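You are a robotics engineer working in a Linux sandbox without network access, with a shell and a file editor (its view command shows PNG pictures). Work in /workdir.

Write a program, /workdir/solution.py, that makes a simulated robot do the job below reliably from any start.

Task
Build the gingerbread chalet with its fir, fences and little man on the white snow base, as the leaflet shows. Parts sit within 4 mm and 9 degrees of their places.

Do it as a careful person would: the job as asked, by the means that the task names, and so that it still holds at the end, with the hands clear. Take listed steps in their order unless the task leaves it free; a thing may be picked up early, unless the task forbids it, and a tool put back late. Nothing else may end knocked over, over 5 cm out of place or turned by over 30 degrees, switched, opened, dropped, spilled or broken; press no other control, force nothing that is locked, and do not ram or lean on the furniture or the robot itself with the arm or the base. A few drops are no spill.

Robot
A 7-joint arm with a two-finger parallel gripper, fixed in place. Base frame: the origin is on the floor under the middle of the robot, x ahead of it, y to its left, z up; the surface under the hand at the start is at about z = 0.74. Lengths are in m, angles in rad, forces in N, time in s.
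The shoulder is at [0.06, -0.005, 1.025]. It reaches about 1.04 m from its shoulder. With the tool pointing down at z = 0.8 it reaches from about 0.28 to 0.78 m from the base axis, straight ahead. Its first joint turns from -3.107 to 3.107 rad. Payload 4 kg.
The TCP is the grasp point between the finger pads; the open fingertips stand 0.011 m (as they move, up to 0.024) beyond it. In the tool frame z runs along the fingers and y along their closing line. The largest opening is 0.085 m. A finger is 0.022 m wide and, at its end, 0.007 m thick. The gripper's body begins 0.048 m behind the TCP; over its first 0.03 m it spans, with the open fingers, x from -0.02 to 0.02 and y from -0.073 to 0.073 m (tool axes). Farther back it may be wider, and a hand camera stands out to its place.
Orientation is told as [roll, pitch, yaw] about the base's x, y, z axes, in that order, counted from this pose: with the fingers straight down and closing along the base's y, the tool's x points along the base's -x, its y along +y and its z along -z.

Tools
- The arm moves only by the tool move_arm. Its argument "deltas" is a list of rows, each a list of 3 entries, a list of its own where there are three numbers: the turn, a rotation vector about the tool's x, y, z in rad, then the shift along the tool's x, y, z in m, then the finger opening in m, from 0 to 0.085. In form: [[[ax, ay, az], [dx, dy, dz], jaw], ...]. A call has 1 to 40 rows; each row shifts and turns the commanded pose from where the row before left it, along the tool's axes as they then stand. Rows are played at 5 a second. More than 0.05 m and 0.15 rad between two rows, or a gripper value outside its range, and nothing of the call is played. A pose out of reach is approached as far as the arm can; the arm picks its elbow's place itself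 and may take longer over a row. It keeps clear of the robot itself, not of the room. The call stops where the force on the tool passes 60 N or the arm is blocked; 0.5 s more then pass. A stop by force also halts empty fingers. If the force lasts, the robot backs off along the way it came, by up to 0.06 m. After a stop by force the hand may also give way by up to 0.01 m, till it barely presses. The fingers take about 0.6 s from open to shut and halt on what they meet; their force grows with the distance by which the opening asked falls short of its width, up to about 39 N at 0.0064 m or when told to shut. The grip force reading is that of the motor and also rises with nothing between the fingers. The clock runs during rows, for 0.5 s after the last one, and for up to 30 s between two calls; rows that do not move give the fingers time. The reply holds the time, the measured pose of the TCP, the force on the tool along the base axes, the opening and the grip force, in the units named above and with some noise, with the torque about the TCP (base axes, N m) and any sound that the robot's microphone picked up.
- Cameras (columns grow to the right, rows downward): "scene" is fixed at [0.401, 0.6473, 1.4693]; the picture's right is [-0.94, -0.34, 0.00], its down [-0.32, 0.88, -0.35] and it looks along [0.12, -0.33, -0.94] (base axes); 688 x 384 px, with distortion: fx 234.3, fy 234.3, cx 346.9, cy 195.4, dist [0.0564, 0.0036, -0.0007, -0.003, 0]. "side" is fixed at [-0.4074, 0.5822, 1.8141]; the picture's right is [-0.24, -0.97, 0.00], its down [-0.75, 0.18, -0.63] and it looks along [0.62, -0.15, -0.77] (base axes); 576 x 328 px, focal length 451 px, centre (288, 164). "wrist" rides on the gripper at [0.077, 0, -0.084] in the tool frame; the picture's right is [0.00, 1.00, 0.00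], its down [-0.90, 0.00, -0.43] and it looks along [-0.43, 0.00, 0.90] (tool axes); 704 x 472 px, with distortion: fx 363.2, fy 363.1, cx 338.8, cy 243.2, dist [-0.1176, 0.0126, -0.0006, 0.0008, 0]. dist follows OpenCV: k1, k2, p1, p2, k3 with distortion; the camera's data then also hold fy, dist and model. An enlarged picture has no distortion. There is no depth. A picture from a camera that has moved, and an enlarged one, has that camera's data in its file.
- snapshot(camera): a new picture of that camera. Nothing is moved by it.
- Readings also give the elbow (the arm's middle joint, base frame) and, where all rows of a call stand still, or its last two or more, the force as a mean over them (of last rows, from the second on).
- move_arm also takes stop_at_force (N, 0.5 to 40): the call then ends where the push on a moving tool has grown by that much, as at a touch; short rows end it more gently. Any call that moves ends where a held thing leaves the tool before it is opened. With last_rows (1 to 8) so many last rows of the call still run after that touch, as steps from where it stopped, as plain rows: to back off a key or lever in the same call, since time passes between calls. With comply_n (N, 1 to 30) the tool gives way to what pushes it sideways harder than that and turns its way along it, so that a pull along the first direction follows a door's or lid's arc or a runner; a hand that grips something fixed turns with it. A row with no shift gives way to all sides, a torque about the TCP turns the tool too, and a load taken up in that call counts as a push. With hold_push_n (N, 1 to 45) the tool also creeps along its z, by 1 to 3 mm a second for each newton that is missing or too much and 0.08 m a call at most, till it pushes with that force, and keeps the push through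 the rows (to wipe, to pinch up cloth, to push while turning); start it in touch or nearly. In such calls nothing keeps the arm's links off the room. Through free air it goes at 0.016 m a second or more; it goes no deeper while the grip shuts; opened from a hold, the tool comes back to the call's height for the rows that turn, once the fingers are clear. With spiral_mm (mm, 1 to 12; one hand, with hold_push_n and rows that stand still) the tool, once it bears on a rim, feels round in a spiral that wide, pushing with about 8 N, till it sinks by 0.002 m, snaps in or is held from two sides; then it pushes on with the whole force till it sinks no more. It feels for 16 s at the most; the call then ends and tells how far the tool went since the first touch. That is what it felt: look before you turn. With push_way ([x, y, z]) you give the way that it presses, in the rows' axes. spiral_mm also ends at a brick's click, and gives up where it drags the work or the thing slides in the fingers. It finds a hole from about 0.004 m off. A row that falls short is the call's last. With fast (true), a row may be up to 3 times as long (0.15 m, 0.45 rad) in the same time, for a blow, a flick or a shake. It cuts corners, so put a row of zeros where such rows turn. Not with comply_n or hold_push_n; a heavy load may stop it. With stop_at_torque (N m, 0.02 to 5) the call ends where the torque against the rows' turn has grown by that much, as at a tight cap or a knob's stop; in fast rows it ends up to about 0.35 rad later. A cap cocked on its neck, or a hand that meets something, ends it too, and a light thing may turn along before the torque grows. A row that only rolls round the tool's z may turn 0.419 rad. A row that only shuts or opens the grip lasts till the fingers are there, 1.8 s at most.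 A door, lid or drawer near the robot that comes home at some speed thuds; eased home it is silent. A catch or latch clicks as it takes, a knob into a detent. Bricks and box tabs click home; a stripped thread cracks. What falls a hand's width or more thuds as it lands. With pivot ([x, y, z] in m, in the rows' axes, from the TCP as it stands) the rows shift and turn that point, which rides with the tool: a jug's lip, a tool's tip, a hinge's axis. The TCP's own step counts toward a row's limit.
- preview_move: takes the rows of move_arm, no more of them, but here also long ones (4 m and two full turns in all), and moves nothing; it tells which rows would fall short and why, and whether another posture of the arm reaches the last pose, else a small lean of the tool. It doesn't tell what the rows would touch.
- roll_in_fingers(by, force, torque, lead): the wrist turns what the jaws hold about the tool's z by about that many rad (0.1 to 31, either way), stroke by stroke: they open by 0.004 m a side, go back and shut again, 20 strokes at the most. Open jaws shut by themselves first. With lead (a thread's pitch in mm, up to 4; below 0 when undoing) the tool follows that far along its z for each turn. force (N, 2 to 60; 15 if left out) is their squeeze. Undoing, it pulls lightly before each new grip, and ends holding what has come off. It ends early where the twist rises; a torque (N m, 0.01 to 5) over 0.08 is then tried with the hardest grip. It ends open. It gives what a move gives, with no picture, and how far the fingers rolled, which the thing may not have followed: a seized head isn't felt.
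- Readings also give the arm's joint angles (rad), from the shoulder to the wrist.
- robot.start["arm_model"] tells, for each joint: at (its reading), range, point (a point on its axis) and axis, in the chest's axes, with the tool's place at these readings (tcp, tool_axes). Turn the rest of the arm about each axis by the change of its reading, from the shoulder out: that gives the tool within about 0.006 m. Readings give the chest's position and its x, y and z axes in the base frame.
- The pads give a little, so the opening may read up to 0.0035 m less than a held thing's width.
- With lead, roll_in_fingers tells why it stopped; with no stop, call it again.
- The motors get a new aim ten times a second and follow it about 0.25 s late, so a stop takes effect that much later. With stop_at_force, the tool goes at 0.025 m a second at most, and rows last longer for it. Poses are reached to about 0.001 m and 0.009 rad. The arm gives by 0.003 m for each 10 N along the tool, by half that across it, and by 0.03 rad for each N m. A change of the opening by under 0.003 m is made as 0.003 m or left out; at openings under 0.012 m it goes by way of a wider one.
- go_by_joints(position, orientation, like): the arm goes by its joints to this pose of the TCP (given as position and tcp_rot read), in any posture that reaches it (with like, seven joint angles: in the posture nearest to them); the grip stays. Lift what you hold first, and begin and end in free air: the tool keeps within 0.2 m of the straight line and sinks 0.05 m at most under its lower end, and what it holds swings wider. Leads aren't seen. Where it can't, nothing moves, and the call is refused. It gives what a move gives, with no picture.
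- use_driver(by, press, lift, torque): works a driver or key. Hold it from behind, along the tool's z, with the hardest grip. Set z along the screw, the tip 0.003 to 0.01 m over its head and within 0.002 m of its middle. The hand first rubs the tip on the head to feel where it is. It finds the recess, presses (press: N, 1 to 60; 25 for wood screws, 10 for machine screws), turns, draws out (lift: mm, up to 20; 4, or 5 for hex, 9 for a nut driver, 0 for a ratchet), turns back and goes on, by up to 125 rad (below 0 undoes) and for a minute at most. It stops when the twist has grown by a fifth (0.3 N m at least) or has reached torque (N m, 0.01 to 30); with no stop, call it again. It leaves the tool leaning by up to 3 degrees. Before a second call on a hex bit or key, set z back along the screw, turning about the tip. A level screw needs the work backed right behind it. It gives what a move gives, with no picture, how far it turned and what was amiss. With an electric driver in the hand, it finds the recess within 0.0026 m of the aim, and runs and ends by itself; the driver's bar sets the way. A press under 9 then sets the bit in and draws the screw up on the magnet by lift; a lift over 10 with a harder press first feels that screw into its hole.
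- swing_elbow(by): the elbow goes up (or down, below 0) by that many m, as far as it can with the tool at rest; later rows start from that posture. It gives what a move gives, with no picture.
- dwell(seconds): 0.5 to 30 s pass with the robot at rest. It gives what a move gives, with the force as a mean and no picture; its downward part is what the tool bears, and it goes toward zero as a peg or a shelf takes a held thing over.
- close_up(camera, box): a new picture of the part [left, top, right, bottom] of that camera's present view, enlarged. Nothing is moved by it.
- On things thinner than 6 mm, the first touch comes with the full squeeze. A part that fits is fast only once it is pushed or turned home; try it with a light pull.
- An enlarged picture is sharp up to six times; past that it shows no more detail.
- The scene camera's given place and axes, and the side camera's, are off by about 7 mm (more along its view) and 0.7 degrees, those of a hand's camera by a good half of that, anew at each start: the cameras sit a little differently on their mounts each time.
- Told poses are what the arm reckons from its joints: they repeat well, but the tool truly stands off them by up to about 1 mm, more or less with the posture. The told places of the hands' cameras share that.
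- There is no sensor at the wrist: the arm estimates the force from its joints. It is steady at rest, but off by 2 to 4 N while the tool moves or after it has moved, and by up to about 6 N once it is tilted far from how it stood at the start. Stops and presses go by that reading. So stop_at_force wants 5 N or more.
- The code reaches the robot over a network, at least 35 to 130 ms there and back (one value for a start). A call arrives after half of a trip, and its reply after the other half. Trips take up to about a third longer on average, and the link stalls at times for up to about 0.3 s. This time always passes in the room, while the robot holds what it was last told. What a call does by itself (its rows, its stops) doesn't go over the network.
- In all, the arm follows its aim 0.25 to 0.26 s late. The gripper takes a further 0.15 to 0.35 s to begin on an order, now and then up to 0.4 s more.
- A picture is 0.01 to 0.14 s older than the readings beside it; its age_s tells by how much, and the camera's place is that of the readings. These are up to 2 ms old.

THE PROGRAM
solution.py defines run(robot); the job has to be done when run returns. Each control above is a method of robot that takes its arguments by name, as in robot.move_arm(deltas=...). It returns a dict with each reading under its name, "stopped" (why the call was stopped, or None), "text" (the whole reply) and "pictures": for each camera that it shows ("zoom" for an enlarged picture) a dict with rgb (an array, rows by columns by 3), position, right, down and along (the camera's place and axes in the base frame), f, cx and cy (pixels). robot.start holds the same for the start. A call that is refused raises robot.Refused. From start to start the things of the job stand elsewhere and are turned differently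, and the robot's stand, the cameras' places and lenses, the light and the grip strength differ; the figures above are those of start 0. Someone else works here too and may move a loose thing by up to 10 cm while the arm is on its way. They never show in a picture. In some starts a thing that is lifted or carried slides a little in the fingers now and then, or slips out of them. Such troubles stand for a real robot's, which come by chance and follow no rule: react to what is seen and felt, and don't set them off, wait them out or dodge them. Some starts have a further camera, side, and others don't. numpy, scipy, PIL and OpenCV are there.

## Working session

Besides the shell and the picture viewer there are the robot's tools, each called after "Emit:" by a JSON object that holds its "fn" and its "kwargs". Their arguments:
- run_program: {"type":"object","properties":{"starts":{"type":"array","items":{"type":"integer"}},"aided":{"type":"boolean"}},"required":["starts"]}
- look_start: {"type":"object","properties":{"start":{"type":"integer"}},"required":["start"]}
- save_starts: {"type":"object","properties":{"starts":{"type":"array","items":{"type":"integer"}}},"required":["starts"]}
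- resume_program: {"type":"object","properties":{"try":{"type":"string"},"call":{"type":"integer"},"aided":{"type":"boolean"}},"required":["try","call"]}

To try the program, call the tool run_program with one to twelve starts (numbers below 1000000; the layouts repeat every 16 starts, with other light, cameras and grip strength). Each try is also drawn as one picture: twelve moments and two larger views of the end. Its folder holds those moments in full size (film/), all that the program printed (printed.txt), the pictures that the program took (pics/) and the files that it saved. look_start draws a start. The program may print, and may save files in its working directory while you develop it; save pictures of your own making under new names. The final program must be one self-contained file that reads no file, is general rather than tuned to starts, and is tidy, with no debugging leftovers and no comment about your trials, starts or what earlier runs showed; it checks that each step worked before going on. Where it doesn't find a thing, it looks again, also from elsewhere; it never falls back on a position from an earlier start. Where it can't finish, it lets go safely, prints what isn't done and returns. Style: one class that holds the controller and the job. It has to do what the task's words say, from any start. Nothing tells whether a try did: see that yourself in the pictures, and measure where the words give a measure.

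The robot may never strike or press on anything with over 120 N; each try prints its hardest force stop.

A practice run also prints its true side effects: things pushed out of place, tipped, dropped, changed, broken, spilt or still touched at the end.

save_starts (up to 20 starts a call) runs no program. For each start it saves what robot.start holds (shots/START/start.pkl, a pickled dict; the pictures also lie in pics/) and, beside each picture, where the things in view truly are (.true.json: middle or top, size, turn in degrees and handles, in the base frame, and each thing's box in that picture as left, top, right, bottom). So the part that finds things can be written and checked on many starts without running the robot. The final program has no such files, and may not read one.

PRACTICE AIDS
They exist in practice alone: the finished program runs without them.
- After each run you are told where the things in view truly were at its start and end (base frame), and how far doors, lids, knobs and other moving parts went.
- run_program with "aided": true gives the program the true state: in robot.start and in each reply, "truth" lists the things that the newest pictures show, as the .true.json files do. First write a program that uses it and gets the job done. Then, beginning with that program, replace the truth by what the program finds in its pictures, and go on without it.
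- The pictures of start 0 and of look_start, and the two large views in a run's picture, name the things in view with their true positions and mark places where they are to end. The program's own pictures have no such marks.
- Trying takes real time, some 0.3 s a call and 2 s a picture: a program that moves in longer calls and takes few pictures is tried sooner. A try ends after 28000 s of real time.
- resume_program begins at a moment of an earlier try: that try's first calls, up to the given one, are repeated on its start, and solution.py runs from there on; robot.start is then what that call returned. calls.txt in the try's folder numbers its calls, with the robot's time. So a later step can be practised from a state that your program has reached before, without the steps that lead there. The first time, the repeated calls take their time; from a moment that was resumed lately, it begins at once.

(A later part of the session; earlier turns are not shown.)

```bash
cd /workdir && sed -n 290,554p src/b_cls.py
```

```text
        blur = max(1.2 * np.median(edges.depth) / view.focal, reach / 14, 0.12)
        offsets, pitch = np.linspace(-reach - 3 * blur, reach + 3 * blur, 121, retstep=True)
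        line = edges.points[:, None] + offsets[:, None] * edges.outward[:, None]
        light = sum(sample(view.light, project(view, line + by * edges.along[:, None])) for by in (-0.6, 0, 0.6))
        width = blur / pitch
        sides = np.clip(np.arange(121) + np.rint([[-2.5 * width], [2.5 * width]]).astype(int), 0, 120)
        inner, outer = gaussian_filter1d(light, width / 2, axis=1)[:, sides].swapaxes(0, 1)
        change = -5.8 * width * gaussian_filter1d(light, width, axis=1, order=1) / (inner + outer)
        plain = np.linalg.norm(change - 0.6 * change.mean(2, keepdims=True), axis=2) / 0.17
        if body.colour == "cream":  # what is on the inner side of its edges is warmer than snow or a slot
            plain *= inner @ (self.balance * (1, 0, -1.04)) > 0
        expected = np.maximum(edges.expected, 0.03)[:, None]
        edges.strength = strength = np.where(expected > 0.03, dot(change, edges.weights[:, None]) / expected, plain)
        before, after = np.roll(strength, 1, 1), np.roll(strength, -1, 1)
        peaks = (strength > 0.25) & (strength >= before) & (strength > after)
        bend = np.where(peaks, 2 * strength - before - after, 1.0)
        edges.offsets = offsets + peaks * (after - before) / (2 * bend) * pitch
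        edges.peaks = peaks * np.minimum(strength / 0.6, 1)
        edges.pitch, edges.blur = np.full((len(line), 1), pitch), np.full((len(line), 1), blur)
        return edges

    @staticmethod
    def nearest_edges(edges, expected, slack):
        """For each point of an outline, the offset and the merit of the edge that suits an expected offset best."""
        merit = edges.peaks * np.exp(-0.5 * ((edges.offsets - expected) / slack) ** 2)
        best = np.arange(len(merit)), merit.argmax(1)
        return edges.offsets[best], merit[best]

    def scatter(self, shape, count):
        """Points at random within a shape."""
        points = self.random.uniform(shape.low, shape.high, (4 * count, 3))
        return points[covers(shape, points)][:count]

    def filled(self, body, views):
        """How much of where the views should show a body has its colour, and not that of what lies behind it."""
        points, votes = carry(body.pose, self.scatter(body.shape, 300)), []
        for view in views:
            others = [other for other in self.scene() if other is not body]
            eye, pixels = view.pose[:3, 3], project(view, points)
            rays, tints = unit(points - eye), tint([COLOURS[other.colour] for other in others + [body]])
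            tints *= (0, 1, 0) if body.colour == "candy" else 1
            behind = tints[first_hits(others, eye, rays)[0]]
            seen = tint(sample(view.light, pixels[None])[0] * self.balance - 12)
            keep = (first_hits([body] + others + view.hand, eye, rays)[0] == 0) & in_picture(view, pixels)
            keep &= np.linalg.norm(behind - tints[-1], axis=1) > 0.25
            votes += list(dot(seen - (behind + tints[-1]) / 2, tints[-1] - behind)[keep] > 0)
        return np.mean(votes) if len(votes) > 25 else 1.0

    def fit(self, body, views, spread, reach, pivot=(0, 0, 0)):
        """Moves a body till its outline lies on the views' edges; gives the share of the outline that does.

        The spread tells how far off it may be along and about its own axes, the reach how far its edges may be.
        """
        spread, expected, support = np.maximum(spread, 1e-5), body.pose @ pose(pivot), 0.0
        for stage, span in enumerate([reach] + [span for span in (4.0, 2.0, 1.2) if span < reach]):
            found = [edges for edges in (self.edges(body, view, span) for view in views) if edges]
            if sum(len(edges.points) for edges in found) < 8:
                return 0.0
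            edges = Record(**{name: np.concatenate([vars(e)[name] for e in found]) for name in vars(found[0])})
            axes = body.pose @ pose(pivot)
            outward, arms = edges.outward @ axes[:3, :3], carry(inverse(axes), edges.points)
            slope, telling = (np.c_[way, np.cross(arms, way)] for way in (outward, outward * (abs(outward) > 0.3)))
            trusted = telling.T * edges.trust
            leverage = dot(trusted.T @ np.linalg.inv(trusted @ telling + np.diag(0.3 / spread ** 2)), telling)
            say = np.clip(leverage, 1e-4, 0.15)
            drift, step = difference(expected, axes), np.zeros(6)
            if stage == 0:
                step = spread * self.best_guess(edges.strength, slope * spread / edges.pitch, say)
            for slack in np.geomspace(span / 4, max(span / 10, 0.15), 6):
                slack = np.maximum(slack, 0.7 * edges.blur)
                offsets, merit = self.nearest_edges(edges, (slope @ step)[:, None], slack)
                weighted = trusted * merit / np.maximum(0.3, 1.4 * edges.blur[:, 0]) ** 2
                step = np.linalg.solve(weighted @ slope + np.diag(spread ** -2.0),
                                       weighted @ offsets - drift / spread ** 2)
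            self.relocate(body, axes @ pose(step[:3], step[3:]) @ inverse(pose(pivot)))
            close = abs(edges.offsets - (slope @ step)[:, None]) < np.maximum(0.45, 1.2 * edges.blur)
            support = np.average((close * edges.peaks).any(1), weights=say)
        return support

    def best_guess(self, strength, slope, say):
        """Tries motions at random and gives the one that puts the outline's points on the strongest edges."""
        merit, best = gaussian_filter1d(np.clip(strength, 0, 0.8), 2.0, axis=1), np.zeros(6)
        for kept in (0.0, 0.4, 0.6, 0.7):
            guesses = self.random.normal(size=(1500, 6)) * self.random.uniform(0.2, 1.4, (1500, 1))
            guesses = np.vstack([best, np.where(self.random.random(guesses.shape) < kept, best, guesses)])
            columns = np.clip(np.rint(60 + guesses @ slope.T).astype(int), 0, 120)
            best = guesses[np.argmax(merit[np.arange(len(slope)), columns] @ say / say.sum()
                                     - 0.007 * dot(guesses, guesses))]
        return best

    def likeness(self, body, view):
        """A coarse chart of where a view shows a body's colour and nothing known has it, and the points it shows."""
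        pixels = np.dstack(np.meshgrid(*(np.arange(0, size, CHART_STEP) for size in view.size)))
        local = np.c_[((pixels - view.centre) / view.focal).reshape(-1, 2), np.ones(pixels[..., 0].size)]
        eye, rays = view.pose[:3, 3], unit(local @ view.pose[:3, :3].T)
        others = [other for other in self.obstacles(body) if other.shape is not SLOT_FLOOR] + view.hand
        which, far = first_hits(others, eye, rays)
        seen = tint(view.light[::CHART_STEP, ::CHART_STEP] * self.balance - 12)
        own = tint([RED, WHITE] if body.colour == "candy" else COLOURS[body.colour])
        unlike, chart = np.linalg.norm(seen[:, None] - own, axis=2).min(1), np.zeros(len(rays), np.float32)
        for k, other in enumerate(others):
            here = which == k
            if other.colour and here.any():
                usual = np.median(seen[here], axis=0) if here.mean() > 0.1 else tint(COLOURS[other.colour])
                strange = np.minimum(np.linalg.norm(seen[here] - usual, axis=1), 0.4)
                chart[here] = np.clip((strange - unlike[here]) / 0.2, -1, 1)
        points = eye + rays * np.minimum(far, 3000)[:, None]
        return chart.reshape(pixels.shape[:2]), points.reshape(*pixels.shape[:2], 3)

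    def likely_poses(self, body, views, seeds, spread):
        """Moves each seed pose till the body would cover what has its colour in the views. The best come first."""
        shape, charts = body.shape, [self.likeness(body, view)[0] for view in views]
        points, size = self.scatter(shape, 120) - shape.middle, shape.high - shape.low
        seeds = np.array(seeds) @ pose(shape.middle)
        for scale in np.geomspace(1, 0.07, 36):
            steps = self.random.normal(size=(30, 6)) * (self.random.random((30, 6)) < 0.6) * spread * scale
            trials = seeds[:, None] @ np.array([np.eye(4)] + [pose(step[:3], step[3:]) for step in steps])
            turns, places = trials[..., :3, :3], trials[..., :3, 3]
            cloud, merit = points @ turns.swapaxes(-1, -2) + places[..., None, :], 0.0
            for view, chart in zip(views, charts):
                sight = np.einsum("...ji,...j->...i", turns, places - view.pose[:3, 3])
                area = abs(sight) @ (1 / size) / np.linalg.norm(sight, axis=-1) ** 3
                votes = sample(chart, project(view, cloud).reshape(-1, len(points), 2) / CHART_STEP)
                merit = merit + area * votes.mean(1).reshape(area.shape)
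            seeds = trials[np.arange(len(seeds)), merit.argmax(1)]
        return seeds[np.argsort(-merit.max(1))] @ pose(-shape.middle)

    @staticmethod
    def from_above(view, image, height, corner, size, cell):
        """An image of a view as a map of the level plane at this height, and where the map is in the view."""
        x, y = np.meshgrid(corner[0] + cell * np.arange(size[0]), corner[1] + cell * np.arange(size[1]))
        points = np.dstack([x, y, np.full(x.shape, height)])
        pixels = project(view, points)
        return sample(image, pixels), in_picture(view, pixels) & (carry(inverse(view.pose), points)[..., 2] > 50)

    @staticmethod
    def match(chart, corner, cell, layers, headings):
        """The best place and heading on a map for a pattern of weighted outlines: (merit, x, y, heading)."""
        radius = int(max(np.hypot(*np.vstack(loops).T).max() for loops, _ in layers) / cell) + 2
        best = (-np.inf,)
        for heading in headings:
            pattern = np.zeros((2 * radius + 1,) * 2, np.float32)
            for loops, weight in layers:
                mask = np.zeros(pattern.shape, np.uint8)
                turned = [np.array(loop) @ pose(turn=(0, 0, heading))[:2, :2].T for loop in loops]
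                cv2.fillPoly(mask, [np.int32(16 * (loop / cell + radius)) for loop in turned], 255, cv2.LINE_AA, 4)
                pattern += weight * (mask / mask.sum(dtype=np.float32))
            merit = cv2.filter2D(np.float32(chart), -1, pattern, borderType=cv2.BORDER_CONSTANT)
            _, top, _, (column, row) = cv2.minMaxLoc(merit)
            best = max(best, (top, corner[0] + cell * column, corner[1] + cell * row, heading))
        return best

    def spot_base(self, view):
        """Where a view shows the base's pattern of dark slots in white: (merit, pose)."""
        corner, cell, height = (100, -700), 4.0, TABLE_HEIGHT + BOARD_THICKNESS + BASE_THICKNESS
        red, seen = self.from_above(view, np.log(view.light[..., 0]), height, corner, (225, 375), cell)
        around = cv2.morphologyEx(red, cv2.MORPH_CLOSE, np.ones((7, 7), np.uint8))
        chart = np.clip(around - red, 0, 1) * seen
        merit, x, y, heading = self.match(chart, corner, cell, ((BASE.loops[1:], 1), (BASE.loops, -2)),
                                          np.radians(np.arange(0, 360, 4)))
        return merit, pose((x, y, height), (0, 0, heading))

    def spot_board(self, views):
        """Where the views show the tan board round the base, its back away from the robot."""
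        corner, cell, total, count = self.base.pose[:2, 3] - 600, 4.0, 0, 1e-6
        height = self.base.pose[2, 3] - BASE_THICKNESS
        for view in views:
            tan = np.log(view.light[..., 0] / view.light[..., 2])
            white = np.median(sample(tan, project(view, carry(self.base.pose, SLOT_FLOOR.points))[None]))
            chart, seen = self.from_above(view, np.clip((tan - white) / 0.15 - 1.5, -1, 1), height,
                                          corner, (300, 300), cell)
            total, count = total + chart * seen, count + seen
        rims = [rectangle(780 + grow, 300 + grow) for grow in (-60, 0, 50)]
        _, x, y, heading = self.match(total / count, corner, cell, ((rims[:2], 1), (rims[1:], -1)),
                                      np.radians(np.arange(0, 180, 1.0)))
        if np.dot((x, y), (-np.sin(heading), np.cos(heading))) < 0:
            heading += np.pi
        return pose((x, y, height), (0, 0, heading))

    def vantage(self, point, distance, heading=0.0, lean=0.0):
        """A free tool pose from which the camera looks at a point, or None.

        The heading counts from the camera's being on the hand's far side, the lean from looking straight down.
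        """
        bearing = np.arctan2(point[1], point[0])
        for turn, further in product((0, 0.4, -0.4, 0.8, -0.8, 1.3, -1.3), (0, 50)):
            camera = pose(point, (0, 0, bearing + heading + turn + np.pi / 2)) @ pose(turn=(np.pi + lean, 0, 0))
            tool = camera @ pose((0, 0, -distance - further), (0, 0, np.pi)) @ inverse(self.mount)
            if self.posture(tool) is not None and clearance(self.load(tool, WIDEST), self.obstacles(), 20) >= 20:
                return tool
        return None

    def look_at(self, point, distance, heading=0.0, lean=0.0, points=None):
        """Goes to where the camera sees a point and takes a picture; None where it can't get there."""
        tool = self.vantage(point, distance, heading, lean)
        if tool is None or not self.travel(tool, None if self.held else WIDEST):
            return None
        return self.look(points)

    def survey(self):
        """Finds the base and the board, and how the wrist camera sits on its mount. Tells whether it did."""
        views = [self.view_of(picture) for picture in self.robot.start["pictures"].values()]
        spotted = sorted((self.spot_base(view) for view in views), key=lambda found: -found[0])
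        points = [where[:3, 3] for _, where in spotted]
        points += [np.array([x, y, points[0][2]]) for x, y in arc(0, 0, 520, -50, 50, 3)]
        self.withdraw()
        for point in points:
            view = self.look_at(point, 420)
            if view:
                self.base = solid(BASE, self.spot_base(view)[1], "snow")
                if self.fit(self.base, [view], (5, 5, 4, 0.004, 0.004, 0.04), 14) > 0.5:
                    break
        else:
            return False
        snow = project(view, carry(self.base.pose, SLOT_FLOOR.points))
        self.balance = (np.array(COLOURS["snow"]) + 12) / np.median(sample(view.light, snow[None])[0], axis=0)
        views = [view, views[0]]
        self.board = solid(BOARD, self.spot_board(views), "board")
        self.lay_out()
        self.calibrate()
        for heading, lean in ((0, 0), (1.4, 0.25), (-1.4, 0.25)):
            self.board.pose = self.spot_board(views)
            ends = [self.look_at(carry(self.board.pose, (x, -10, 0)), 340, heading, lean) for x in (250, -250)]
            ends = [view for view in ends if view]
            found = self.fit(self.board, ends, (8, 8, 0.3, 0, 0, 0.02), 25) > 0.4
            self.lay_out()
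            if found:
                return True
            views += ends
        return False

    def find_base(self):
        """Finds the base after it has been moved. Tells whether it did."""
        before = self.base.pose
        seeds = [shifted(before, (x, y, 0)) for x, y in product((-60, 0, 60), repeat=2)]
        for heading, lean in ((0, 0), (1.4, 0.25), (-1.4, 0.25)):
            view = self.look_at(before[:3, 3], 400, heading, lean)
            if view:
                self.relocate(self.base, self.likely_poses(self.base, [view], seeds, (25, 25, 0, 0, 0, 0.15))[0])
                if self.fit(self.base, [view], (5, 5, 0.3, 0, 0, 0.04), 14) > 0.5:
                    self.base_moved = False
                    return True
                self.relocate(self.base, before)
        return False

    def calibrate(self):
        """Sees the base from several sides and finds the camera's mount that makes the views agree."""
        sights = []
        for heading, lean in ((-1.5, -0.1), (-1.5, 0.55), (0, 0.55), (0, -0.1), (1.5, -0.1), (1.5, 0.55)):
            view = self.look_at(self.base.pose[:3, 3], 235, heading, lean, carry(self.base.pose, BASE.corners))
            if view and self.fit(self.base, [view], (5, 5, 4, 0.01, 0.01, 0.015), 16) > 0.5:
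                sights.append((view.tool, inverse(view.pose) @ self.base.pose))
        mount, base = self.mount, self.base.pose
        heading = np.arctan2(base[1, 0], base[0, 0])

        def poses(x):
            return mount @ pose(x[:3], x[3:6] / 200), pose(base[:3, 3] + x[6:9], (0, 0, heading + x[9] / 200))

        def misses(x):
            trial, where = poses(x)
            return np.concatenate([difference(where, tool @ trial @ seen) * (1, 1, 1, 150, 150, 150)
                                   for tool, seen in sights] + [x[:3] / 12, x[3:6] / 5, x[6:] / 100])

        self.mount, self.base.pose = poses(least_squares(misses, np.zeros(10), loss="soft_l1", f_scale=0.6).x)
```

```bash
cd /workdir && sed -n 1,260p src/c_job.py
```

```text
    def outline_of(self, body, grow=8.0):
        """Points that frame a body in a picture."""
        corners = carry(body.pose, body.shape.corners)
        return np.vstack([corners + grow * np.array(way) for way in product((-1, 1), repeat=3)])

    def outlooks(self, part):
        """Up to three tool poses from which the camera sees a part, each adding the most to those before it."""
        middle, found, chosen = carry(part.pose, part.shape.middle), [], []
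        for heading, lean in [(heading, 0.7) for heading in np.linspace(-2.4, 2.4, 9)] + [(-2.7, 0.35), (2.7, 0.35)]:
            tool = self.vantage(middle, 190, heading, lean)
            if tool is not None:
                view = Record(**{**vars(self.wrist), "pose": tool @ self.mount, "hand": hand(tool, WIDEST, False)})
                seen = self.outline(part, view)
                slope = np.c_[seen.outward, np.cross(seen.points - middle, seen.outward) / 30]
                found.append((tool, slope.T * seen.trust ** 2 @ slope / 3))
        known, last = np.eye(6), self.tool
        while found and len(chosen) < 3:
            best = np.argmax([np.linalg.slogdet(known + gain)[1] - 0.3 * np.linalg.norm(difference(last, tool)[3:])
                              for tool, gain in found])
            last, gain = found.pop(best)
            known = known + gain
            chosen.append(last)
        return chosen

    def find_at(self, part, where, sure=False):
        """Looks whether a part is at or near a pose, from one side and in doubt from more.

        Less of its outline has to show where it is sure to have been put there.
        """
        part.pose, views = where, []
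        bodies = [body for body in self.scene() if body is not part and body.shape is not SLOT_FLOOR]
        for tool in self.outlooks(part):
            if not self.travel(tool, WIDEST):
                continue
            views.append(self.look(self.outline_of(solid(part.shape, where), 15)))
            tried = []
            for shift, turn in ((1.5, 0.025), (6, 0.15))[:len(views)]:
                part.pose, spread = where, np.r_[[shift] * 3, turn, turn, turn * (part.kind != "candy")]
                support = self.fit(part, views, spread, 3.5 * shift, part.shape.middle)
                sunk = -min(clearance([part], [body], 0.1) for body in bodies)
                doubt = 0.02 * shift + max(0.0, 0.55 - self.filled(part, views)) + 0.1 * max(0.0, sunk - 2.5)
                tried.append((support - doubt, part.pose))
            support, part.pose = max(tried, key=lambda each: each[0])
            near = self.apart(part, where) < 0.5
            if support > 0.7 - (0.14 if sure and near else 0.08) * len(views) and (near or len(views) > 1):
                return True
            if support < 0.1 * len(views):
                break
        part.pose = where
        return False

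    @staticmethod
    def apart(part, where):
        """How far a part is from a pose, as a share of what is allowed."""
        middle = pose(part.shape.middle)
        miss = difference(where @ middle, part.pose @ middle)
        if part.kind == "candy":
            miss[3:] = np.cross(where[:3, 2], part.pose[:3, 2])
        return max(np.linalg.norm(miss[:3]) / 4, np.linalg.norm(miss[3:]) / np.radians(9))

    def locate(self, part, guesses):
        """Finds a part, trying the likely poses first. Tells whether it did."""
        part.lost = not (any(self.find_at(part, where, sure=k == 0) for k, where in enumerate(guesses))
                         or any(self.find_near(part, point) for point in self.sightings(part)))
        return not part.lost

    def sightings(self, part):
        """Looks all over the board and round it, then again from elsewhere; gives points that have a part's colour."""
        part.lost, given = True, []
        for heading, lean in ((0, 0), (1.5, 0.3)):
            found = []
            for x in (-250, 0, 250):
                view = self.look_at(carry(self.board.pose, (x, -20, 0)), 380, heading, lean)
                if view:
                    chart, points = self.likeness(part, view)
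                    chart = np.maximum(chart, 0)
                    merit = cv2.GaussianBlur(chart, (0, 0), 2.5) - cv2.GaussianBlur(chart, (0, 0), 12)
                    peaks = (merit == cv2.dilate(merit, np.ones((15, 15)))) & (merit > 0.1)
                    peaks &= (abs(carry(inverse(self.board.pose), points)) < (520, 280, 200)).all(2)
                    found += zip(merit[peaks], points[peaks])
            for _, point in sorted(found, key=lambda each: -each[0])[:5]:
                if all(np.linalg.norm(point - other) > 40 for other in given):
                    given.append(point)
                    yield point

    def find_near(self, part, point):
        """Looks whether a part lies or stands about a point, turned in any way."""
        around = point + 90 * np.array(list(product((-1, 1), (-1, 1), (0, 0.5))))
        views = [self.look_at(point, 240, heading, 0.4, around) for heading in (-1.8, 0, 1.8)]
        views, middle = [view for view in views if view], part.shape.middle
        if len(views) < 2:
            return False
        stances = [UPRIGHT] if part.kind == "candy" else [np.eye(4), np.eye(4), UPRIGHT]
        seeds = [pose(point + 5 * UP, UP * heading) @ stance @ pose(-middle)
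                 for heading, stance in zip(np.linspace(0, 2 * np.pi, 30, endpoint=False), cycle(stances))]
        rolling = part.kind != "candy"
        poses = self.likely_poses(part, views, seeds, (14, 14, 10, 0.2, 0.2, 0.25 * rolling))[:6]
        tried = []
        for where, facing in product(poses, (np.eye(4), ABOUT_FACE)[:1 + (part.kind == "roof")]):
            part.pose = where @ facing
            support = self.fit(part, views, (3, 3, 3, 0.1, 0.1, 0.08 * rolling), 10, middle)
            tried.append((support + 0.04 * part.pose[2, 2], part.pose))
        support, where = max(tried, key=lambda each: each[0])
        return support > 0.35 and self.find_at(part, where)

    # ------------------------------------------------------------------------------ planning

    @staticmethod
    def lies_flat(part):
        return part.kind != "candy" and abs(part.pose[2, 2]) > 0.8

    def grips(self, part):
        """The ways to hold a part: a cost, the tool's pose in the part's axes, the width held, and whether it will do
        to put the part in its place."""
        kind, half, holds = part.kind, part.shape.high[2], []
        tilts = np.radians(np.arange(-60, 61, 10))
        x_axis, y_axis, z_axis = np.eye(3)
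        if kind == "candy":
            holds = [(abs(tilt) + 0.1 * k + abs(z) / 20, x_axis, (0, 0, z), tilt, depth - pad_corner(tilt), 2 * CANDY_RADIUS)
                     for tilt in tilts for k, depth in enumerate((3.5, 2.2)) for z in (0, -20, 20)]
        for cost, spot, depths in FACE_GRIPS.get(kind, ()):
            holds += [(cost + 0.1 * k + abs(tilt), z_axis, (*spot, 0), tilt, depth, 2 * half)
                      for tilt in tilts for k, depth in enumerate(depths)]
        for cost, spot, width, depths in EDGE_GRIPS.get(kind, ()):
            holds += [(cost + 0.1 * k + abs(tilt), x_axis, (0, *spot), tilt, depth, width)
                      for tilt in tilts for k, depth in enumerate(depths)]
        if kind == "roof":
            holds += [(0.5 + 0.2 * k + 0.3 * abs(tilt), y_axis, (-3 * np.sin(tilt), 39, pad_corner(tilt) - depth),
                       tilt, 0, ROOF_WIDTH) for tilt in tilts for k, depth in enumerate((8, 3.3, 2.2))]
        exact = len(holds)
        if self.lies_flat(part) and kind != "roof":
            spot, width = FLAT_GRIPS[kind]
            holds += [(1 + 0.5 * k, x_axis, (0, spot - 11 * np.cos(tilt) * (tilt > 0), pad_corner(tilt) + over - half),
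                       np.pi / 2 - tilt, 0, width) for tilt in tilts[tilts >= 0] for k, over in enumerate((1.9, 3.5))]
        for (k, (cost, closing, spot, tilt, depth, width)), side in product(enumerate(holds), (-1, 1)):
            way = pose(turn=closing * tilt)[:3, :3] @ -(z_axis if closing is y_axis else y_axis)
            tool = frame(np.cross(side * closing, way), side * closing, way, spot + (depth - fingertip(width)) * way)
            askew = tool[2 if closing is y_axis else 1, 0] * (-0.3 if closing is y_axis else 1.5)
            yield Record(cost=cost + max(0.0, askew), tool=tool, width=width, exact=k < exact)
            if self.lies_flat(part) and part.pose[2, 2] < 0 and (closing is y_axis or k >= exact):
                yield Record(cost=cost, tool=ABOUT_FACE @ tool, width=width, exact=False)

    def goals(self, part, place):
        """The spots at which a part is in this place on the base."""
        stance = inverse(UPRIGHT) if part.kind == "roof" else np.eye(4)
        return [spot_at(self.base.pose @ each @ inverse(stance), stance, GATES[part.kind], place=each,
                        drop=3.5 * (part.kind == "candy"))
                for each in ([place, place @ ABOUT_FACE] if part.kind in TWO_FACED else [place])]

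    def stands(self, part):
        """The spots at which a part can be set down in an empty stand."""
        gates = [gate(RAIL_HEIGHT, (0, 0, part.shape.high[2]), lean=0.26, room=2.2)] * (part.kind != "candy")
        owners = [other for other in self.parts if other is part or other.place is not None
                  and (part.kind, other.kind) in (("roof", "roof"), ("roof", "wall"))]
        return [spot_at(owner.stand @ facing, stance, gates, 0.4 * (owner.kind != part.kind))
                for owner, facing, stance in product(owners, (np.eye(4), ABOUT_FACE), self.stances(part))]

    @staticmethod
    def stances(part):
        """The ways in which a part can stand: on its foot, and a roof also on its ends."""
        return [np.eye(4)] + [pose((side * 39, 58, 0), (0, 0, side * np.pi / 2))
                              for side in (-1, 1) if part.kind == "roof"]

    def clearings(self, part):
        """The free spots on the board and the base at which a part that lies flat can be stood up or laid turned."""
        facing = np.eye(4) if part.pose[2, 2] > 0 else ABOUT_FACE
        flat = inverse(UPRIGHT) @ pose(part.shape.high[2] * UP) @ facing @ pose(-part.shape.middle)
        places = [self.board.pose @ pose((x, -112, 0)) for x in (-320, -200, 240)] + [self.base.pose @ pose((70, -12, 0))]
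        spots = [spot_at(where @ pose(turn=UP * heading) @ UPRIGHT, stance, risk=1.0) for where, heading, stance
                 in product(places, np.radians(np.arange(0, 360, 45)), [flat] + self.stances(part)[-1:])]
        return [spot for spot in spots if clearance([solid(part.shape, shifted(spot.seat @ spot.stance, 5 * UP))],
                                                    self.obstacles(part)) > 4]

    def origin(self, part, place):
        """The spot at which a part is now."""
        spot = min(self.stands(part) + self.goals(part, place),
                   key=lambda spot: self.apart(part, spot.seat @ spot.stance))
        if self.apart(part, spot.seat @ spot.stance) > 5:
            spot = spot_at(pose(part.pose[:3, 3]) @ UPRIGHT)
        return spot_at(spot.seat, inverse(spot.seat) @ part.pose, spot.gates)

    @staticmethod
    def entry(spot):
        """The distance from a spot within which a part must keep to its way."""
        return max([0.0] + [each.height for each in spot.gates])

    def effort(self, part, spot, grip, things):
        """How awkward a grip is on a part at a spot (a cost), or None where it is out of reach or has no room."""
        way, entry = spot.seat[:3, 1], self.entry(spot)
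        where = shifted(spot.seat @ spot.stance, way * spot.drop)
        lifted = [shifted(where @ grip.tool, way * by) for by in (entry / 2, entry + HOVER)]
        backed = [where @ grip.tool @ pose((0, 0, -by)) for by in (0, 20, BACK_OFF)]
        postures, steepness = [], -backed[0][2, 2]
        if steepness < 0.4 or spot.place is not None and not grip.exact:
            return None
        for end in (backed[0], lifted[-1], backed[-1]):
            postures.append(self.posture(end))
            if postures[-1] is None:
                return None
        opened = min(WIDEST, grip.width + (TAKING_ROOM if spot.place is None else LEAVING_ROOM))
        room, itself = 4.5, [solid(part.shape, where)]
        for poses, gap, bodies in ((backed, opened, things + itself), ([backed[0]] + lifted, grip.width, things)):
            for end in poses:
                room = clearance(hand(end, gap), bodies, room)
                if room < 1.5:
                    return None
        strain = max(max(0.0, 0.5 - q[3]) + max(0.0, q[5] - 1.8) + max(0.0, abs(q[6]) - 2.6) for q in postures)
        eye = (lifted[-1] @ self.mount)[:3, 3]
        sight = carry(where, part.shape.points[::20]) + way * (entry + 2) - eye
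        hidden = (first_hits(things, eye, unit(sight))[1] < np.linalg.norm(sight, axis=1) - 3).mean()
        return (0.1 * (4.5 - room) + 0.3 * strain + 0.005 * abs(postures[0][6]) + 2 * hidden
                + 2 * max(0.0, 0.65 - steepness) + spot.risk)

    def plan(self, part, place):
        """The first leg of the easiest way to bring a part to its place, if need be by way of other spots."""
        things, grips = self.obstacles(part), sorted(self.grips(part), key=lambda grip: grip.cost)
        spots = [self.origin(part, place)] + self.goals(part, place)
        onward = dict.fromkeys(range(1, len(spots)), 0.0)
        spots += self.stands(part) + (self.clearings(part) if self.lies_flat(part) else [])
        stops = range(len(onward) + 1, len(spots))
        effort = lru_cache(None)(lambda spot, k: self.effort(part, spots[spot], grips[k], things))

        def leg(known, other):
            best = (np.inf, 0)
            for k, grip in enumerate(grips):
                if grip.cost < best[0] and effort(known, k) is not None and effort(other, k) is not None:
                    best = min(best, (grip.cost + effort(known, k) + effort(other, k), k))
            return best

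        for _ in range(3):
            cost, k, spot = min((first + rest, k, spot) for spot, rest in onward.items() for first, k in [leg(0, spot)])
            if cost < np.inf:
                return Record(cost=cost, grip=grips[k].tool, width=grips[k].width, origin=spots[0], goal=spots[spot])
            onward = {stop: min(2 + rest + leg(spot, stop)[0] for spot, rest in onward.items()) for stop in stops}
            onward = {stop: rest for stop, rest in onward.items() if rest < np.inf}
            if not onward:
                break
        return None

    def best_order(self, parts, places):
        """The order of a step's places in which its parts are the easiest to put in."""
        def cost(order):
            poses, total = [part.pose for part in parts], 0.0
            for part, place in zip(parts, order):
                plan = self.plan(part, place)
                total += plan.cost if plan else 100.0
                part.pose, part.place = self.base.pose @ place, place
            for part, where in zip(parts, poses):
                part.pose, part.place = where, None
            return total

        return min((places, places[::-1]), key=cost) if len(places) > 1 else places

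    # ------------------------------------------------------------------------------ handling

    def grasp(self, part, width):
        """Shuts the fingers on a part, again and again, till they hold it lightly. Tells whether they do.

        The force that one closing gives scatters. A firm grip is the last resort for gingerbread, which it dents;
```

```bash
cd /workdir && sed -n 260,500p src/c_job.py; cat src/dev.py src/drop.py
```

```text
        The force that one closing gives scatters. A firm grip is the last resort for gingerbread, which it dents;
        it would break the other parts.
        """
        soft = part.colour == "ginger"
        across = soft and width > 60
        for attempt in range(0 if across and part.kind == "gable" else 45):
            squeeze = 0.75 if part.colour == "green" else 1.6 if across else 0.8
            squeeze += soft * max(0, attempt - 12) * (0.02 if across else 0.005)
            enough = max(1.7, (2.7 if across or width < 12 else 2.1) - 0.1 * max(0, attempt - 28))
            self.set_jaw(width - squeeze)
            if self.squeeze > 9 and soft:
                break
            if enough - 0.5 < self.squeeze < 9 and enough < self.grip_force() < 9:
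                return abs(self.gap - width) < 3
            self.set_jaw(width + 5)
        if not soft:
            return False
        self.set_jaw(min(self.jaw - 3, width - (4.6 if across else 2)))
        return self.grip_force() > 2 and abs(self.gap - width) < 6

    def grip_force(self):
        """The grip force as a mean of some readings."""
        readings = []
        for _ in range(3):
            self.set_jaw(self.jaw)
            readings.append(self.squeeze)
        return np.mean(readings)

    def holds(self):
        return self.held is not None and (self.squeeze > 1.5 and not self.stopped or self.grip_force() > 0.7)

    def pick(self, part, plan, sure):
        """Takes a part with the planned grip and lifts it clear. Tells whether the hand holds it."""
        back = pose((0, 0, -BACK_OFF))
        if not self.travel(part.pose @ plan.grip @ back, plan.width + TAKING_ROOM):
            return False
        spread = (2, 0.3, 2, 0.02, 0.02, 0) if part.kind != "candy" else (2, 0.5, 3, 0, 0.02, 0)
        spread = abs(plan.origin.stance[:3, :3].T) @ np.reshape(spread, (2, 3)).T
        views = [self.look(self.outline_of(part))]
        support = self.fit(part, views, spread.T.ravel() * (0.4 if sure else 1), 7)
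        if (support < 0.5 or self.filled(part, views) < 0.5) and not sure:
            return False
        take = part.pose @ plan.grip
        if not (self.follow([take @ back]) and self.follow([take], step=10, stop_at_force=10)
                and self.settle(take, 0.8) and self.grasp(part, plan.width)):
            self.let_go(plan.width)
            return False
        miss = difference(take, self.tool) * (1, 0, 1, 0, 1, 0)
        self.held, part.grip, part.place = part, plan.grip @ pose(miss[:3], miss[3:]), None
        part.support, part.play = 0.8, FIRST_PLAY
        pressed = (part.shape.points - part.shape.middle) @ plan.grip[:3, 1] * (part.shape.faces[0] @ plan.grip[:3, 1])
        part.trim = -0.023 * pressed * (plan.width == ROOF_WIDTH)  # a roof gives across its width
        self.pull_out(part, plan.origin)
        return self.holds()

    def pull_out(self, part, spot):
        """Takes the held part clear of a spot, the way that it goes in."""
        height = carry(inverse(spot.seat), (self.aim @ inverse(part.grip) @ inverse(spot.stance))[:3, 3])[1]
        self.follow([shifted(self.aim, spot.seat[:3, 1] * max(0.0, self.entry(spot) + HOVER - height))], step=6)

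    def let_go(self, width):
        """Opens the fingers and draws them back."""
        self.set_jaw(width + LEAVING_ROOM)
        self.held = None
        self.follow([self.aim @ pose((0, 0, -BACK_OFF))], step=12)

    def watch(self, part, points=None):
        """Looks how the held part sits in the fingers. Gives the view and how the part has moved, in its own axes."""
        before, outline = part.grip, self.outline_of(solid(part.shape, self.tool @ inverse(part.grip)), 5)
        view = self.look(outline if points is None else np.vstack([outline, points]))
        part.pose, tried = self.tool @ inverse(before), []
        closing, pads = np.round(abs(before[:3, 1])), carry(before, (0, 0, fingertip(self.gap) - 6))
        (across, down, turn), part.play = part.play, PLAY
        loose = np.r_[(across + (down - across) * abs(part.pose[2, :3])) * (1 - closing), turn * closing]
        self.fit(part, [view], np.r_[0.4 * closing, 0.006 * (1 - closing)], 2.5, pads)
        centred = part.pose
        for scale in (1, 3.3):
            part.pose = centred
            support = self.fit(part, [view], scale * loose, 2 + 3.6 * scale, pads)
            tried.append((support - 0.09 * scale, support, part.pose))
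            if support > part.support - 0.15:
                break
        _, part.support, part.pose = max(tried, key=lambda each: each[0])
        part.grip = inverse(part.pose) @ self.tool
        edges = self.edges(part, view, 1.2)
        if edges:  # the next view is compared with this one, so that flaws of the outline don't pass for a slide
            offsets, merit = self.nearest_edges(edges, 0.0, 0.5)
            part.trim[edges.index] = np.clip(part.trim[edges.index] + offsets * (merit > 0.1), -1, 1)
        return view, before @ inverse(part.grip)

    def study(self, part, goal, reach):
        """Looks at the held part and the base in one picture, so that their errors cancel."""
        view, _ = self.watch(part, self.outline_of(solid(part.shape, goal.seat @ goal.stance), 25))
        if goal.place is not None:
            self.base_moved |= self.fit(self.base, [view], (1.5, 1.5, 0.3, 0.001, 0.001, 0.01), reach) < 0.45
            goal.seat = self.base.pose @ goal.place @ inverse(goal.stance)

    @staticmethod
    def holding(part, goal, where):
        """The tool's pose that has the held part at this pose in the axes of its seat."""
        return goal.seat @ where @ goal.stance @ part.grip

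    def threading(self, part, goal, tight, aside):
        """The tool's poses that take the held part up to a gate and through it, leaning as far as there is room."""
        things = self.obstacles(part)
        upright = self.holding(part, goal, pose((0, tight.height - 2, 0)))
        room = min(2.5, clearance(hand(upright, self.gap), things) - 0.3)
        seen = np.sign((goal.stance @ part.grip @ self.mount)[0, 3])
        shares = (1.0, 0.7, 0.4, 0.0)
        for tip, share, face in product(np.outer(shares, (seen, -seen)).ravel(), shares, tight.faces):
            corner = tight.corner * (np.sign(tip), 1, face)
            towards = tight.room * np.sign([tip * tight.wall * tight.tilt, 0, face * share * tight.lean])

            def dipped(depth, along, across, tilt, lean):
                at = corner + aside + (0, tight.height - depth, tight.beside) + towards * (along, 0, across)
                turn = pose(turn=(face * lean * share * tight.lean, 0, 0)) @ pose(turn=(0, 0, -tip * tilt * tight.tilt))
                return self.holding(part, goal, pose(at) @ turn @ pose(-corner))

            highest, lowest = dipped(-3, -1, -1, 1, 1), dipped(2, 0, 0, 1, 1)
            if all(self.posture(end) is not None for end in (highest, lowest)):
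                if clearance(hand(lowest, self.gap), things) > room:
                    break
        stages = [(-3, 0, 0, 0, 0), (-3, -1, -1, 1, 1), (1.4, -1, -1, 1, 1)]
        if tip * tight.tilt:
            stages += [(1.4, 0.7, -1, 1, 1), (1.6, 0.5, -1, 0, 1)]
        if share * tight.lean:
            stages += [(1.6, 0.25, 0.5, 0, 1), (3.0, 0.15, 0.35, 0, 0)]
        stages = np.array(stages + [(3.5, 0, 0, 0, 0)])
        legs = []
        for before, after in zip(stages, stages[1:]):
            count = int(abs(after - before) @ (0.4, 0, 0, 20 * tight.tilt, 20 * tight.lean)) + 1
            legs.append([dipped(*stage) for stage in np.linspace(before, after, count + 1)[1:]])
        return [dipped(*stages[0])] + legs[0], [tool for leg in legs[1:] for tool in leg + leg[-1:]]

    def went_in(self, part, goal, path):
        """Follows a path into a spot. Tells whether the part went along and was not pushed back in the fingers."""
        if not self.follow(path, step=3, stop_at_force=10) or not self.holds():
            return False
        corners = part.shape.corners
        pushed = abs((carry(self.watch(part)[1], corners) - corners) @ goal.stance[1, :3]).max()
        return pushed < (1.5 if goal.gates else 4.0)

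    def release_height(self, part, goal):
        """How close to its seat the hand can take the held part, as it now sits in the fingers; None if not close."""
        things = self.obstacles(part)
        for height in goal.drop + np.array([0.5, 2.0, 3.5, 5.0]):
            if clearance(hand(self.holding(part, goal, pose((0, height, 0))), self.gap), things) > 0.8:
                return height
        return None

    def thread(self, part, goal, tight):
        """Takes the held part through a gate; where it doesn't go through, it tries anew a little aside."""
        for attempt in range(5):
            if goal.place is not None and self.release_height(part, goal) is None:
                break
            aside = self.random.normal(size=3) * (1, 0, 1) * min(0.3 * attempt, 0.7)
            approach, passage = self.threading(part, goal, tight, aside)
            if (self.follow(approach, step=8, stop_at_force=12) and self.settle(approach[-1], 0.5)
                    and self.went_in(part, goal, passage)):
                return True
            self.follow([shifted(self.aim, 6 * goal.seat[:3, 1])], step=3)
            if not self.holds():
                break
            self.study(part, goal, 2)
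            if part.support < 0.3:
                break
        return False

    def put(self, part, goal):
        """Takes the held part to a spot and down into its seat. Tells whether it is there, still held."""
        entry, on_base = self.entry(goal), goal.place is not None
        if on_base and self.base_moved or not self.cross(self.holding(part, goal, pose((0, entry + HOVER, 0)))):
            return False
        for height, step in ((entry + HOVER, 25), (entry + goal.drop + 5, 8)):
            if not self.holds():
                return False
            self.study(part, goal, 6)
            target = self.holding(part, goal, pose((0, height, 0)))
            if on_base and self.base_moved or not self.follow([target], step=step, stop_at_force=25):
                return False
        self.study(part, goal, 2)
        if all(self.thread(part, goal, tight) for tight in goal.gates):
            height = self.release_height(part, goal) or goal.drop + 5
            if self.went_in(part, goal, [self.holding(part, goal, pose((0, height, 0)))]) or not on_base:
                return self.holds()
        self.pull_out(part, goal)
        return False

    def set_down(self, part, spot):
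        """Lowers a part that goes into no seat onto the spot that it came from, so that it is not dropped."""
        if self.travel(self.holding(part, spot, pose((0, self.entry(spot) + HOVER, 0)))):
            self.follow([self.holding(part, spot, pose((0, self.entry(spot), 0)))], step=3, stop_at_force=6)

    def seated(self, part, place):
        """The pose on the base in which a part is all the way down in this place, or None if it is not."""
        for goal in self.goals(part, place):
            where, middle = goal.seat @ goal.stance, part.shape.middle
            if self.apart(part, where) < 1 and (carry(part.pose, middle) - carry(where, middle))[2] < 1.9:
                return goal.place
        return None

    def bring(self, part, place):
        """Brings a part to its place, starting anew after each mishap. Tells whether it is there."""
        for attempt in range(10):
            plan = self.plan(part, place)
            if plan is None:
                return False
            guesses = [part.pose]
            if self.pick(part, plan, sure=attempt > 0):
                guesses.append(plan.goal.seat @ plan.goal.stance)
            for goal in (plan.goal, plan.goal, plan.origin):
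                if self.holds() and self.put(part, goal):
                    leans = (0, 0.35, -0.35) if goal.risk else (0,)
                    guesses = [goal.seat @ pose(turn=(lean, 0, 0)) @ goal.stance for lean in leans] + guesses[:1]
                    break
            else:
                if self.holds():
                    self.set_down(part, plan.origin)
            if self.held:
                self.let_go(plan.width)
            if self.base_moved and not self.find_base() or not self.locate(part, guesses):
                return False
            part.place = self.seated(part, place)
            if part.place is not None:
                return True
        return False

    def build(self):
        if not self.survey():
            print("Not done: the snow base and its board were not found.")
            return
        for kind, _, _, places in STEPS:
            parts = [part for part in self.parts if part.kind == kind]
            for part, place in zip(parts, self.best_order(parts, places)):
                if not self.bring(part, place):
                    print("Not done:", part.kind)
        self.withdraw()


def run(robot):
    ChaletBuilder(robot).build()


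import pickle, time, traceback
STOP_AFTER = None; START = 0
def f1(v, n=1): return '[' + ' '.join(f'{x:.{n}f}' for x in np.ravel(v)) + ']'
def d6(a, b):
    d = difference(a, b); return f1(d[:3], 2) + f1(d[3:] * 1000, 0)
def overlay(c, body, view):
    im = np.ascontiguousarray(view.rgb[:, :, ::-1]); e = c.edges(body, view, 1.2)
    if e:
        ok = (e.strength[:, abs(np.arange(-60, 61) * e.pitch[0, 0]) < max(.3, e.blur[0, 0])].max(1) > .25)
        for (u, v), g in zip(project(view, e.points), ok):
            cv2.circle(im, (int(u * 16), int(v * 16)), 24, (0, 255, 0) if g else (255, 0, 255), -1, cv2.LINE_AA, 4)
    return im
class Resumed:
    def __init__(s, robot):
        first = pickle.load(open(f'/workdir/shots/{START}/start.pkl', 'rb'))
        s.robot = robot; s.start = {**first, **robot.start, 'pictures': first['pictures']}
        s.wrist = robot.snapshot(camera='wrist'); s.start['pictures'] = {**first['pictures'], **s.wrist['pictures']}
    def __getattr__(s, n): return getattr(s.robot, n)
NAMES = dict(gable='gable', wall='wall', door='door', roof='roof', candy='candy', lower_fir='split top', upper_fir='split foot', fence='fence', man='man')
class Spy:
    def __init__(s, robot): s.robot = robot
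    def close_up(s, **k): s.last = s.robot.close_up(**k); return s.last
    def __getattr__(s, n): return getattr(s.robot, n)
class Dev(ChaletBuilder):
    def __init__(s, robot):
        s.f = open('log.txt', 'w'); s.nfit = s.nlook = 0; s.clock = 0; s.truth = {}; s.ncall = -1; s.t0 = time.time()
        if 'arm_model' not in robot.start or 'wrist' not in robot.start.get('pictures', {}):
            robot = Resumed(robot)
        s.told(robot.start) if robot.start.get('truth') and not setattr(s, 'held', None) else None
        super().__init__(Spy(robot))
    def log(s, *a): print(f'{s.clock:5.0f}', *a, file=s.f, flush=True)
    def read(s, r):
        super().read(r); s.clock = r['clock']; s.reply = r; s.see(r)
        t = r.get('text', '')
        if r.get('stopped') and 'as much as was asked' not in r['stopped'] or r.get('sound') or 'sound' in t.lower() or 'heard' in t.lower(): s.log('TEXT', r.get('stopped'), '|', r.get('sound'), [l for l in t.split('\n') if 'sound' in l.lower() or 'heard' in l.lower()])
    def see(s, r): s.ncall += 1
    def told(s, r):
        things = r.get('truth') or []
        if isinstance(things, dict): things = things.get('things', [])
        for t in things:
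            at = 1000 * np.array(t.get('centre') or t.get('middle')); seen = s.truth.setdefault(t['name'], [])
            if s.held and NAMES[s.held.kind] in t['name']:
                mid = carry(s.tool @ inverse(s.held.grip), s.held.shape.middle)
                if np.linalg.norm(at - mid) < 25:
                    s.log('   TRUE held off', f1((at - mid) @ (s.tool @ inverse(s.held.grip))[:3, :3]), 'in tool', f1(carry(inverse(s.tool), at)), t['yaw'], t['tilt']); continue
            if not any(np.linalg.norm(at - p) < 2.5 for p in seen):
                if s.nlook > 0: s.log('   TRUE new', t['name'], f1(at, 0), t.get('yaw'), t.get('tilt'))
                seen.append(at)
    def view_of(s, picture, where=None):
        v = ChaletBuilder.view_of(picture, where); v.rgb = np.asarray(picture['rgb']); return v
    def look(s, points=None):
        v = super().look(points); s.ncall += 1; s.nlook += 1; v.n = s.nlook; s.told(s.robot.last)
        cv2.imwrite(f'L{v.n:03d}.png', v.rgb[:, :, ::-1]); return v
    def follow(s, path, jaw=None, step=35.0, rest=0, **o):
        ok = super().follow(path, jaw, step, rest, **o)
        if not ok or VERBOSE:
            s.log(f' mv c{s.ncall}', ok, f1(s.tool[:3, 3]), 'err', (f1(s.tool[:3, 3] - path[-1][:3, 3]) + f1(1000 * difference(path[-1], s.tool)[3:], 0)) if path else '', 'F', f1(s.force), f'gap {s.gap:.1f}', s.reply.get('finger_force'), o)
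        return ok
    def state(s):
        return dict(board=s.board and s.board.pose, base=s.base and s.base.pose, parts=[(p.pose, p.place, p.lost, p.grip) for p in s.parts], rails=[r.pose for r in s.rails], mount=s.mount, **({'trim': s.held.trim.copy()} if s.held else {}), balance=s.balance, held=([k for k, p in enumerate(s.parts) if p is s.held] + [None])[0])
    def restore(s, path):
        st = pickle.load(open(path, 'rb'))['state']; s.mount = st['mount']; s.balance = st.get('balance', s.balance)
        s.board = solid(BOARD, st['board'], 'board'); s.base = solid(BASE, st['base'], 'snow'); s.lay_out()
        for p, (a, b, c, d) in zip(s.parts, st['parts']): p.pose, p.place, p.lost, p.grip = a, b, c, d
    def fit(s, body, views, spread, reach, pivot=(0, 0, 0)):
        name = 'base' if body is s.base else 'board' if body is s.board else body.kind
        who = name if name in ('base', 'board') else [k for k, p in enumerate(s.parts) if p is body][0]
        s.nfit += 1; before = body.pose
        pickle.dump(dict(state=s.state(), who=who, spread=spread, reach=reach, pivot=pivot, views=[dict(n=v.n, pose=v.pose, focal=v.focal, centre=v.centre, tool=v.tool, gap=s.gap) for v in views]), open(f'F{s.nfit:03d}.pk', 'wb'))
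        r = super().fit(body, views, spread, reach, pivot)
        n = sum(len(e.points) for e in (s.edges(body, v, 1.2) for v in views) if e)
        s.log(f'fit{s.nfit} L{[v.n for v in views]} {name}{"*" if body is s.held else ""} {r:.2f}/{n}', d6(before, body.pose))
        if views: cv2.imwrite(f'F{s.nfit:03d}.jpg', overlay(s, body, views[0]))
        return r
    def filled(s, body, views):
        r = super().filled(body, views); s.log(f'  filled {r:.2f}'); return r
    def calibrate(s):
        m = s.mount; super().calibrate(); s.log('mount', d6(m, s.mount), 'base', f1(s.base.pose[:3, 3]), 'balance', f1(s.balance, 2))
    def settle(s, target, within):
        n = s.ncall; r = super().settle(target, within); s.log(' settle', s.ncall - n, f1(s.tool[:3, 3] - target[:3, 3]), f1(1000 * difference(target, s.tool)[3:], 0), 'F', f1(s.force)); return r
    def grasp(s, part, width):
        s.gr = []; r = super().grasp(part, width); s.log(' grasp', r, *s.gr); return r
    def set_jaw(s, jaw):
        super().set_jaw(jaw); s.gr = getattr(s, 'gr', []) + [f'{s.gap:.1f}/{s.squeeze:.1f}'] * int(s.squeeze > .3)
    def thread(s, part, goal, tight):
        s.log(f' THREAD c{s.ncall}', tight.height); r = super().thread(part, goal, tight); s.log(' THREAD ->', r); return r
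    def watch(s, part, points=None):
        r = super().watch(part, points); s.log(f' watch', d6(np.eye(4), r[1]), 'F', f1(s.force), f'{s.gap:.1f}/{s.squeeze:.1f}'); return r
    def went_in(s, part, goal, path):
        r = super().went_in(part, goal, path)
        now = inverse(goal.seat) @ s.tool @ inverse(part.grip) @ inverse(goal.stance)
        s.log(' went_in', r, d6(np.eye(4), now)); return r
    def find_at(s, part, where, sure=False):
        r = super().find_at(part, where, sure); s.log(f'FIND c{s.ncall}', part.kind, r, f'{s.apart(part, where):.2f}', d6(where, part.pose)); return r
    def pick(s, part, plan, sure):
        g = plan.grip; s.log(f'PICK c{s.ncall}', part.kind, f1(g[:3, 3], 0), f1(g[:3, 2], 2), f1(g[:3, 0], 2), f'cost {plan.cost:.2f}', plan.goal.place is not None, f'real {time.time() - s.t0:.0f}')
        r = super().pick(part, plan, sure); s.log('PICK ->', r); return r
    def put(s, part, goal):
        s.log(f'PUT c{s.ncall}', part.kind, goal.place is not None); r = super().put(part, goal); s.log('PUT ->', r)
        if STOP_AFTER == part.kind: raise KeyboardInterrupt
        return r
    def bring(s, part, place):
        r = super().bring(part, place); s.log(f'BRING c{s.ncall}', part.kind, r); return r
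VERBOSE = False
def run(robot):
    c = Dev(robot)
    try: c.build()
    except KeyboardInterrupt: pass
    except Exception: c.log(traceback.format_exc()); print(traceback.format_exc()[-600:])
    c.log('END', f'real {time.time() - c.t0:.0f}')


DROP = dict(gable=1, wall=1, door=1, roof=2, candy=1, lower_fir=1, upper_fir=1, fence=2, man=1)
class Drop(Dev):
    armed = False
    def put(s, part, goal):
        if DROP.get(part.kind, 0) > 0 and not getattr(part, 'dropped', False):
            DROP[part.kind] -= 1; part.dropped = True; s.armed = True
        return super().put(part, goal)
    def follow(s, path, jaw=None, step=35.0, rest=0, **o):
        if s.armed and len(path) > 1:
            s.armed = False; rng = np.random.default_rng(int(s.clock * 10)); n = int(rng.integers(0, len(path) * 2 // 3 + 1))
            if n: super().follow(path[:n], jaw, step)
            keep = s.jaw; s.log('DROP at', f1(s.tool[:3, 3], 0)); s.set_jaw(keep + 12); s.set_jaw(keep); path = path[n:]
        return super().follow(path, jaw, step, rest, **o)
    def likeness(s, body, view):
        r = super().likeness(body, view)
        who = 'base' if body is s.base else [k for k, p in enumerate(s.parts) if p is body][0]; s.nfit += 1
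        pickle.dump(dict(state=s.state(), who=who, views=[dict(n=v.n, pose=v.pose, focal=v.focal, centre=v.centre, tool=v.tool, gap=s.gap) for v in [view]]), open(f'F{s.nfit:03d}.pk', 'wb'))
        s.log(f'chart{s.nfit} L{view.n}'); return r
    def find_near(s, part, point):
        s.log(f'NEAR c{s.ncall}', part.kind, f1(point, 0)); r = super().find_near(part, point)
        s.log('NEAR ->', r, f1(carry(part.pose, part.shape.middle)), 'y', f1(part.pose[:3, 1], 2), 'z', f1(part.pose[:3, 2], 2)); return r
    def plan(s, part, place):
        t = time.time(); r = super().plan(part, place)
        if s.lies_flat(part) or r is None: s.log('PLAN', part.kind, r and f'{r.cost:.1f} to {f1(carry(inverse(s.board.pose), r.goal.seat[:3, 3]), 0)} up {(r.goal.seat @ r.goal.stance)[2, 1]:.1f}', f'{time.time() - t:.0f}s')
        return r
Dev = Drop
```

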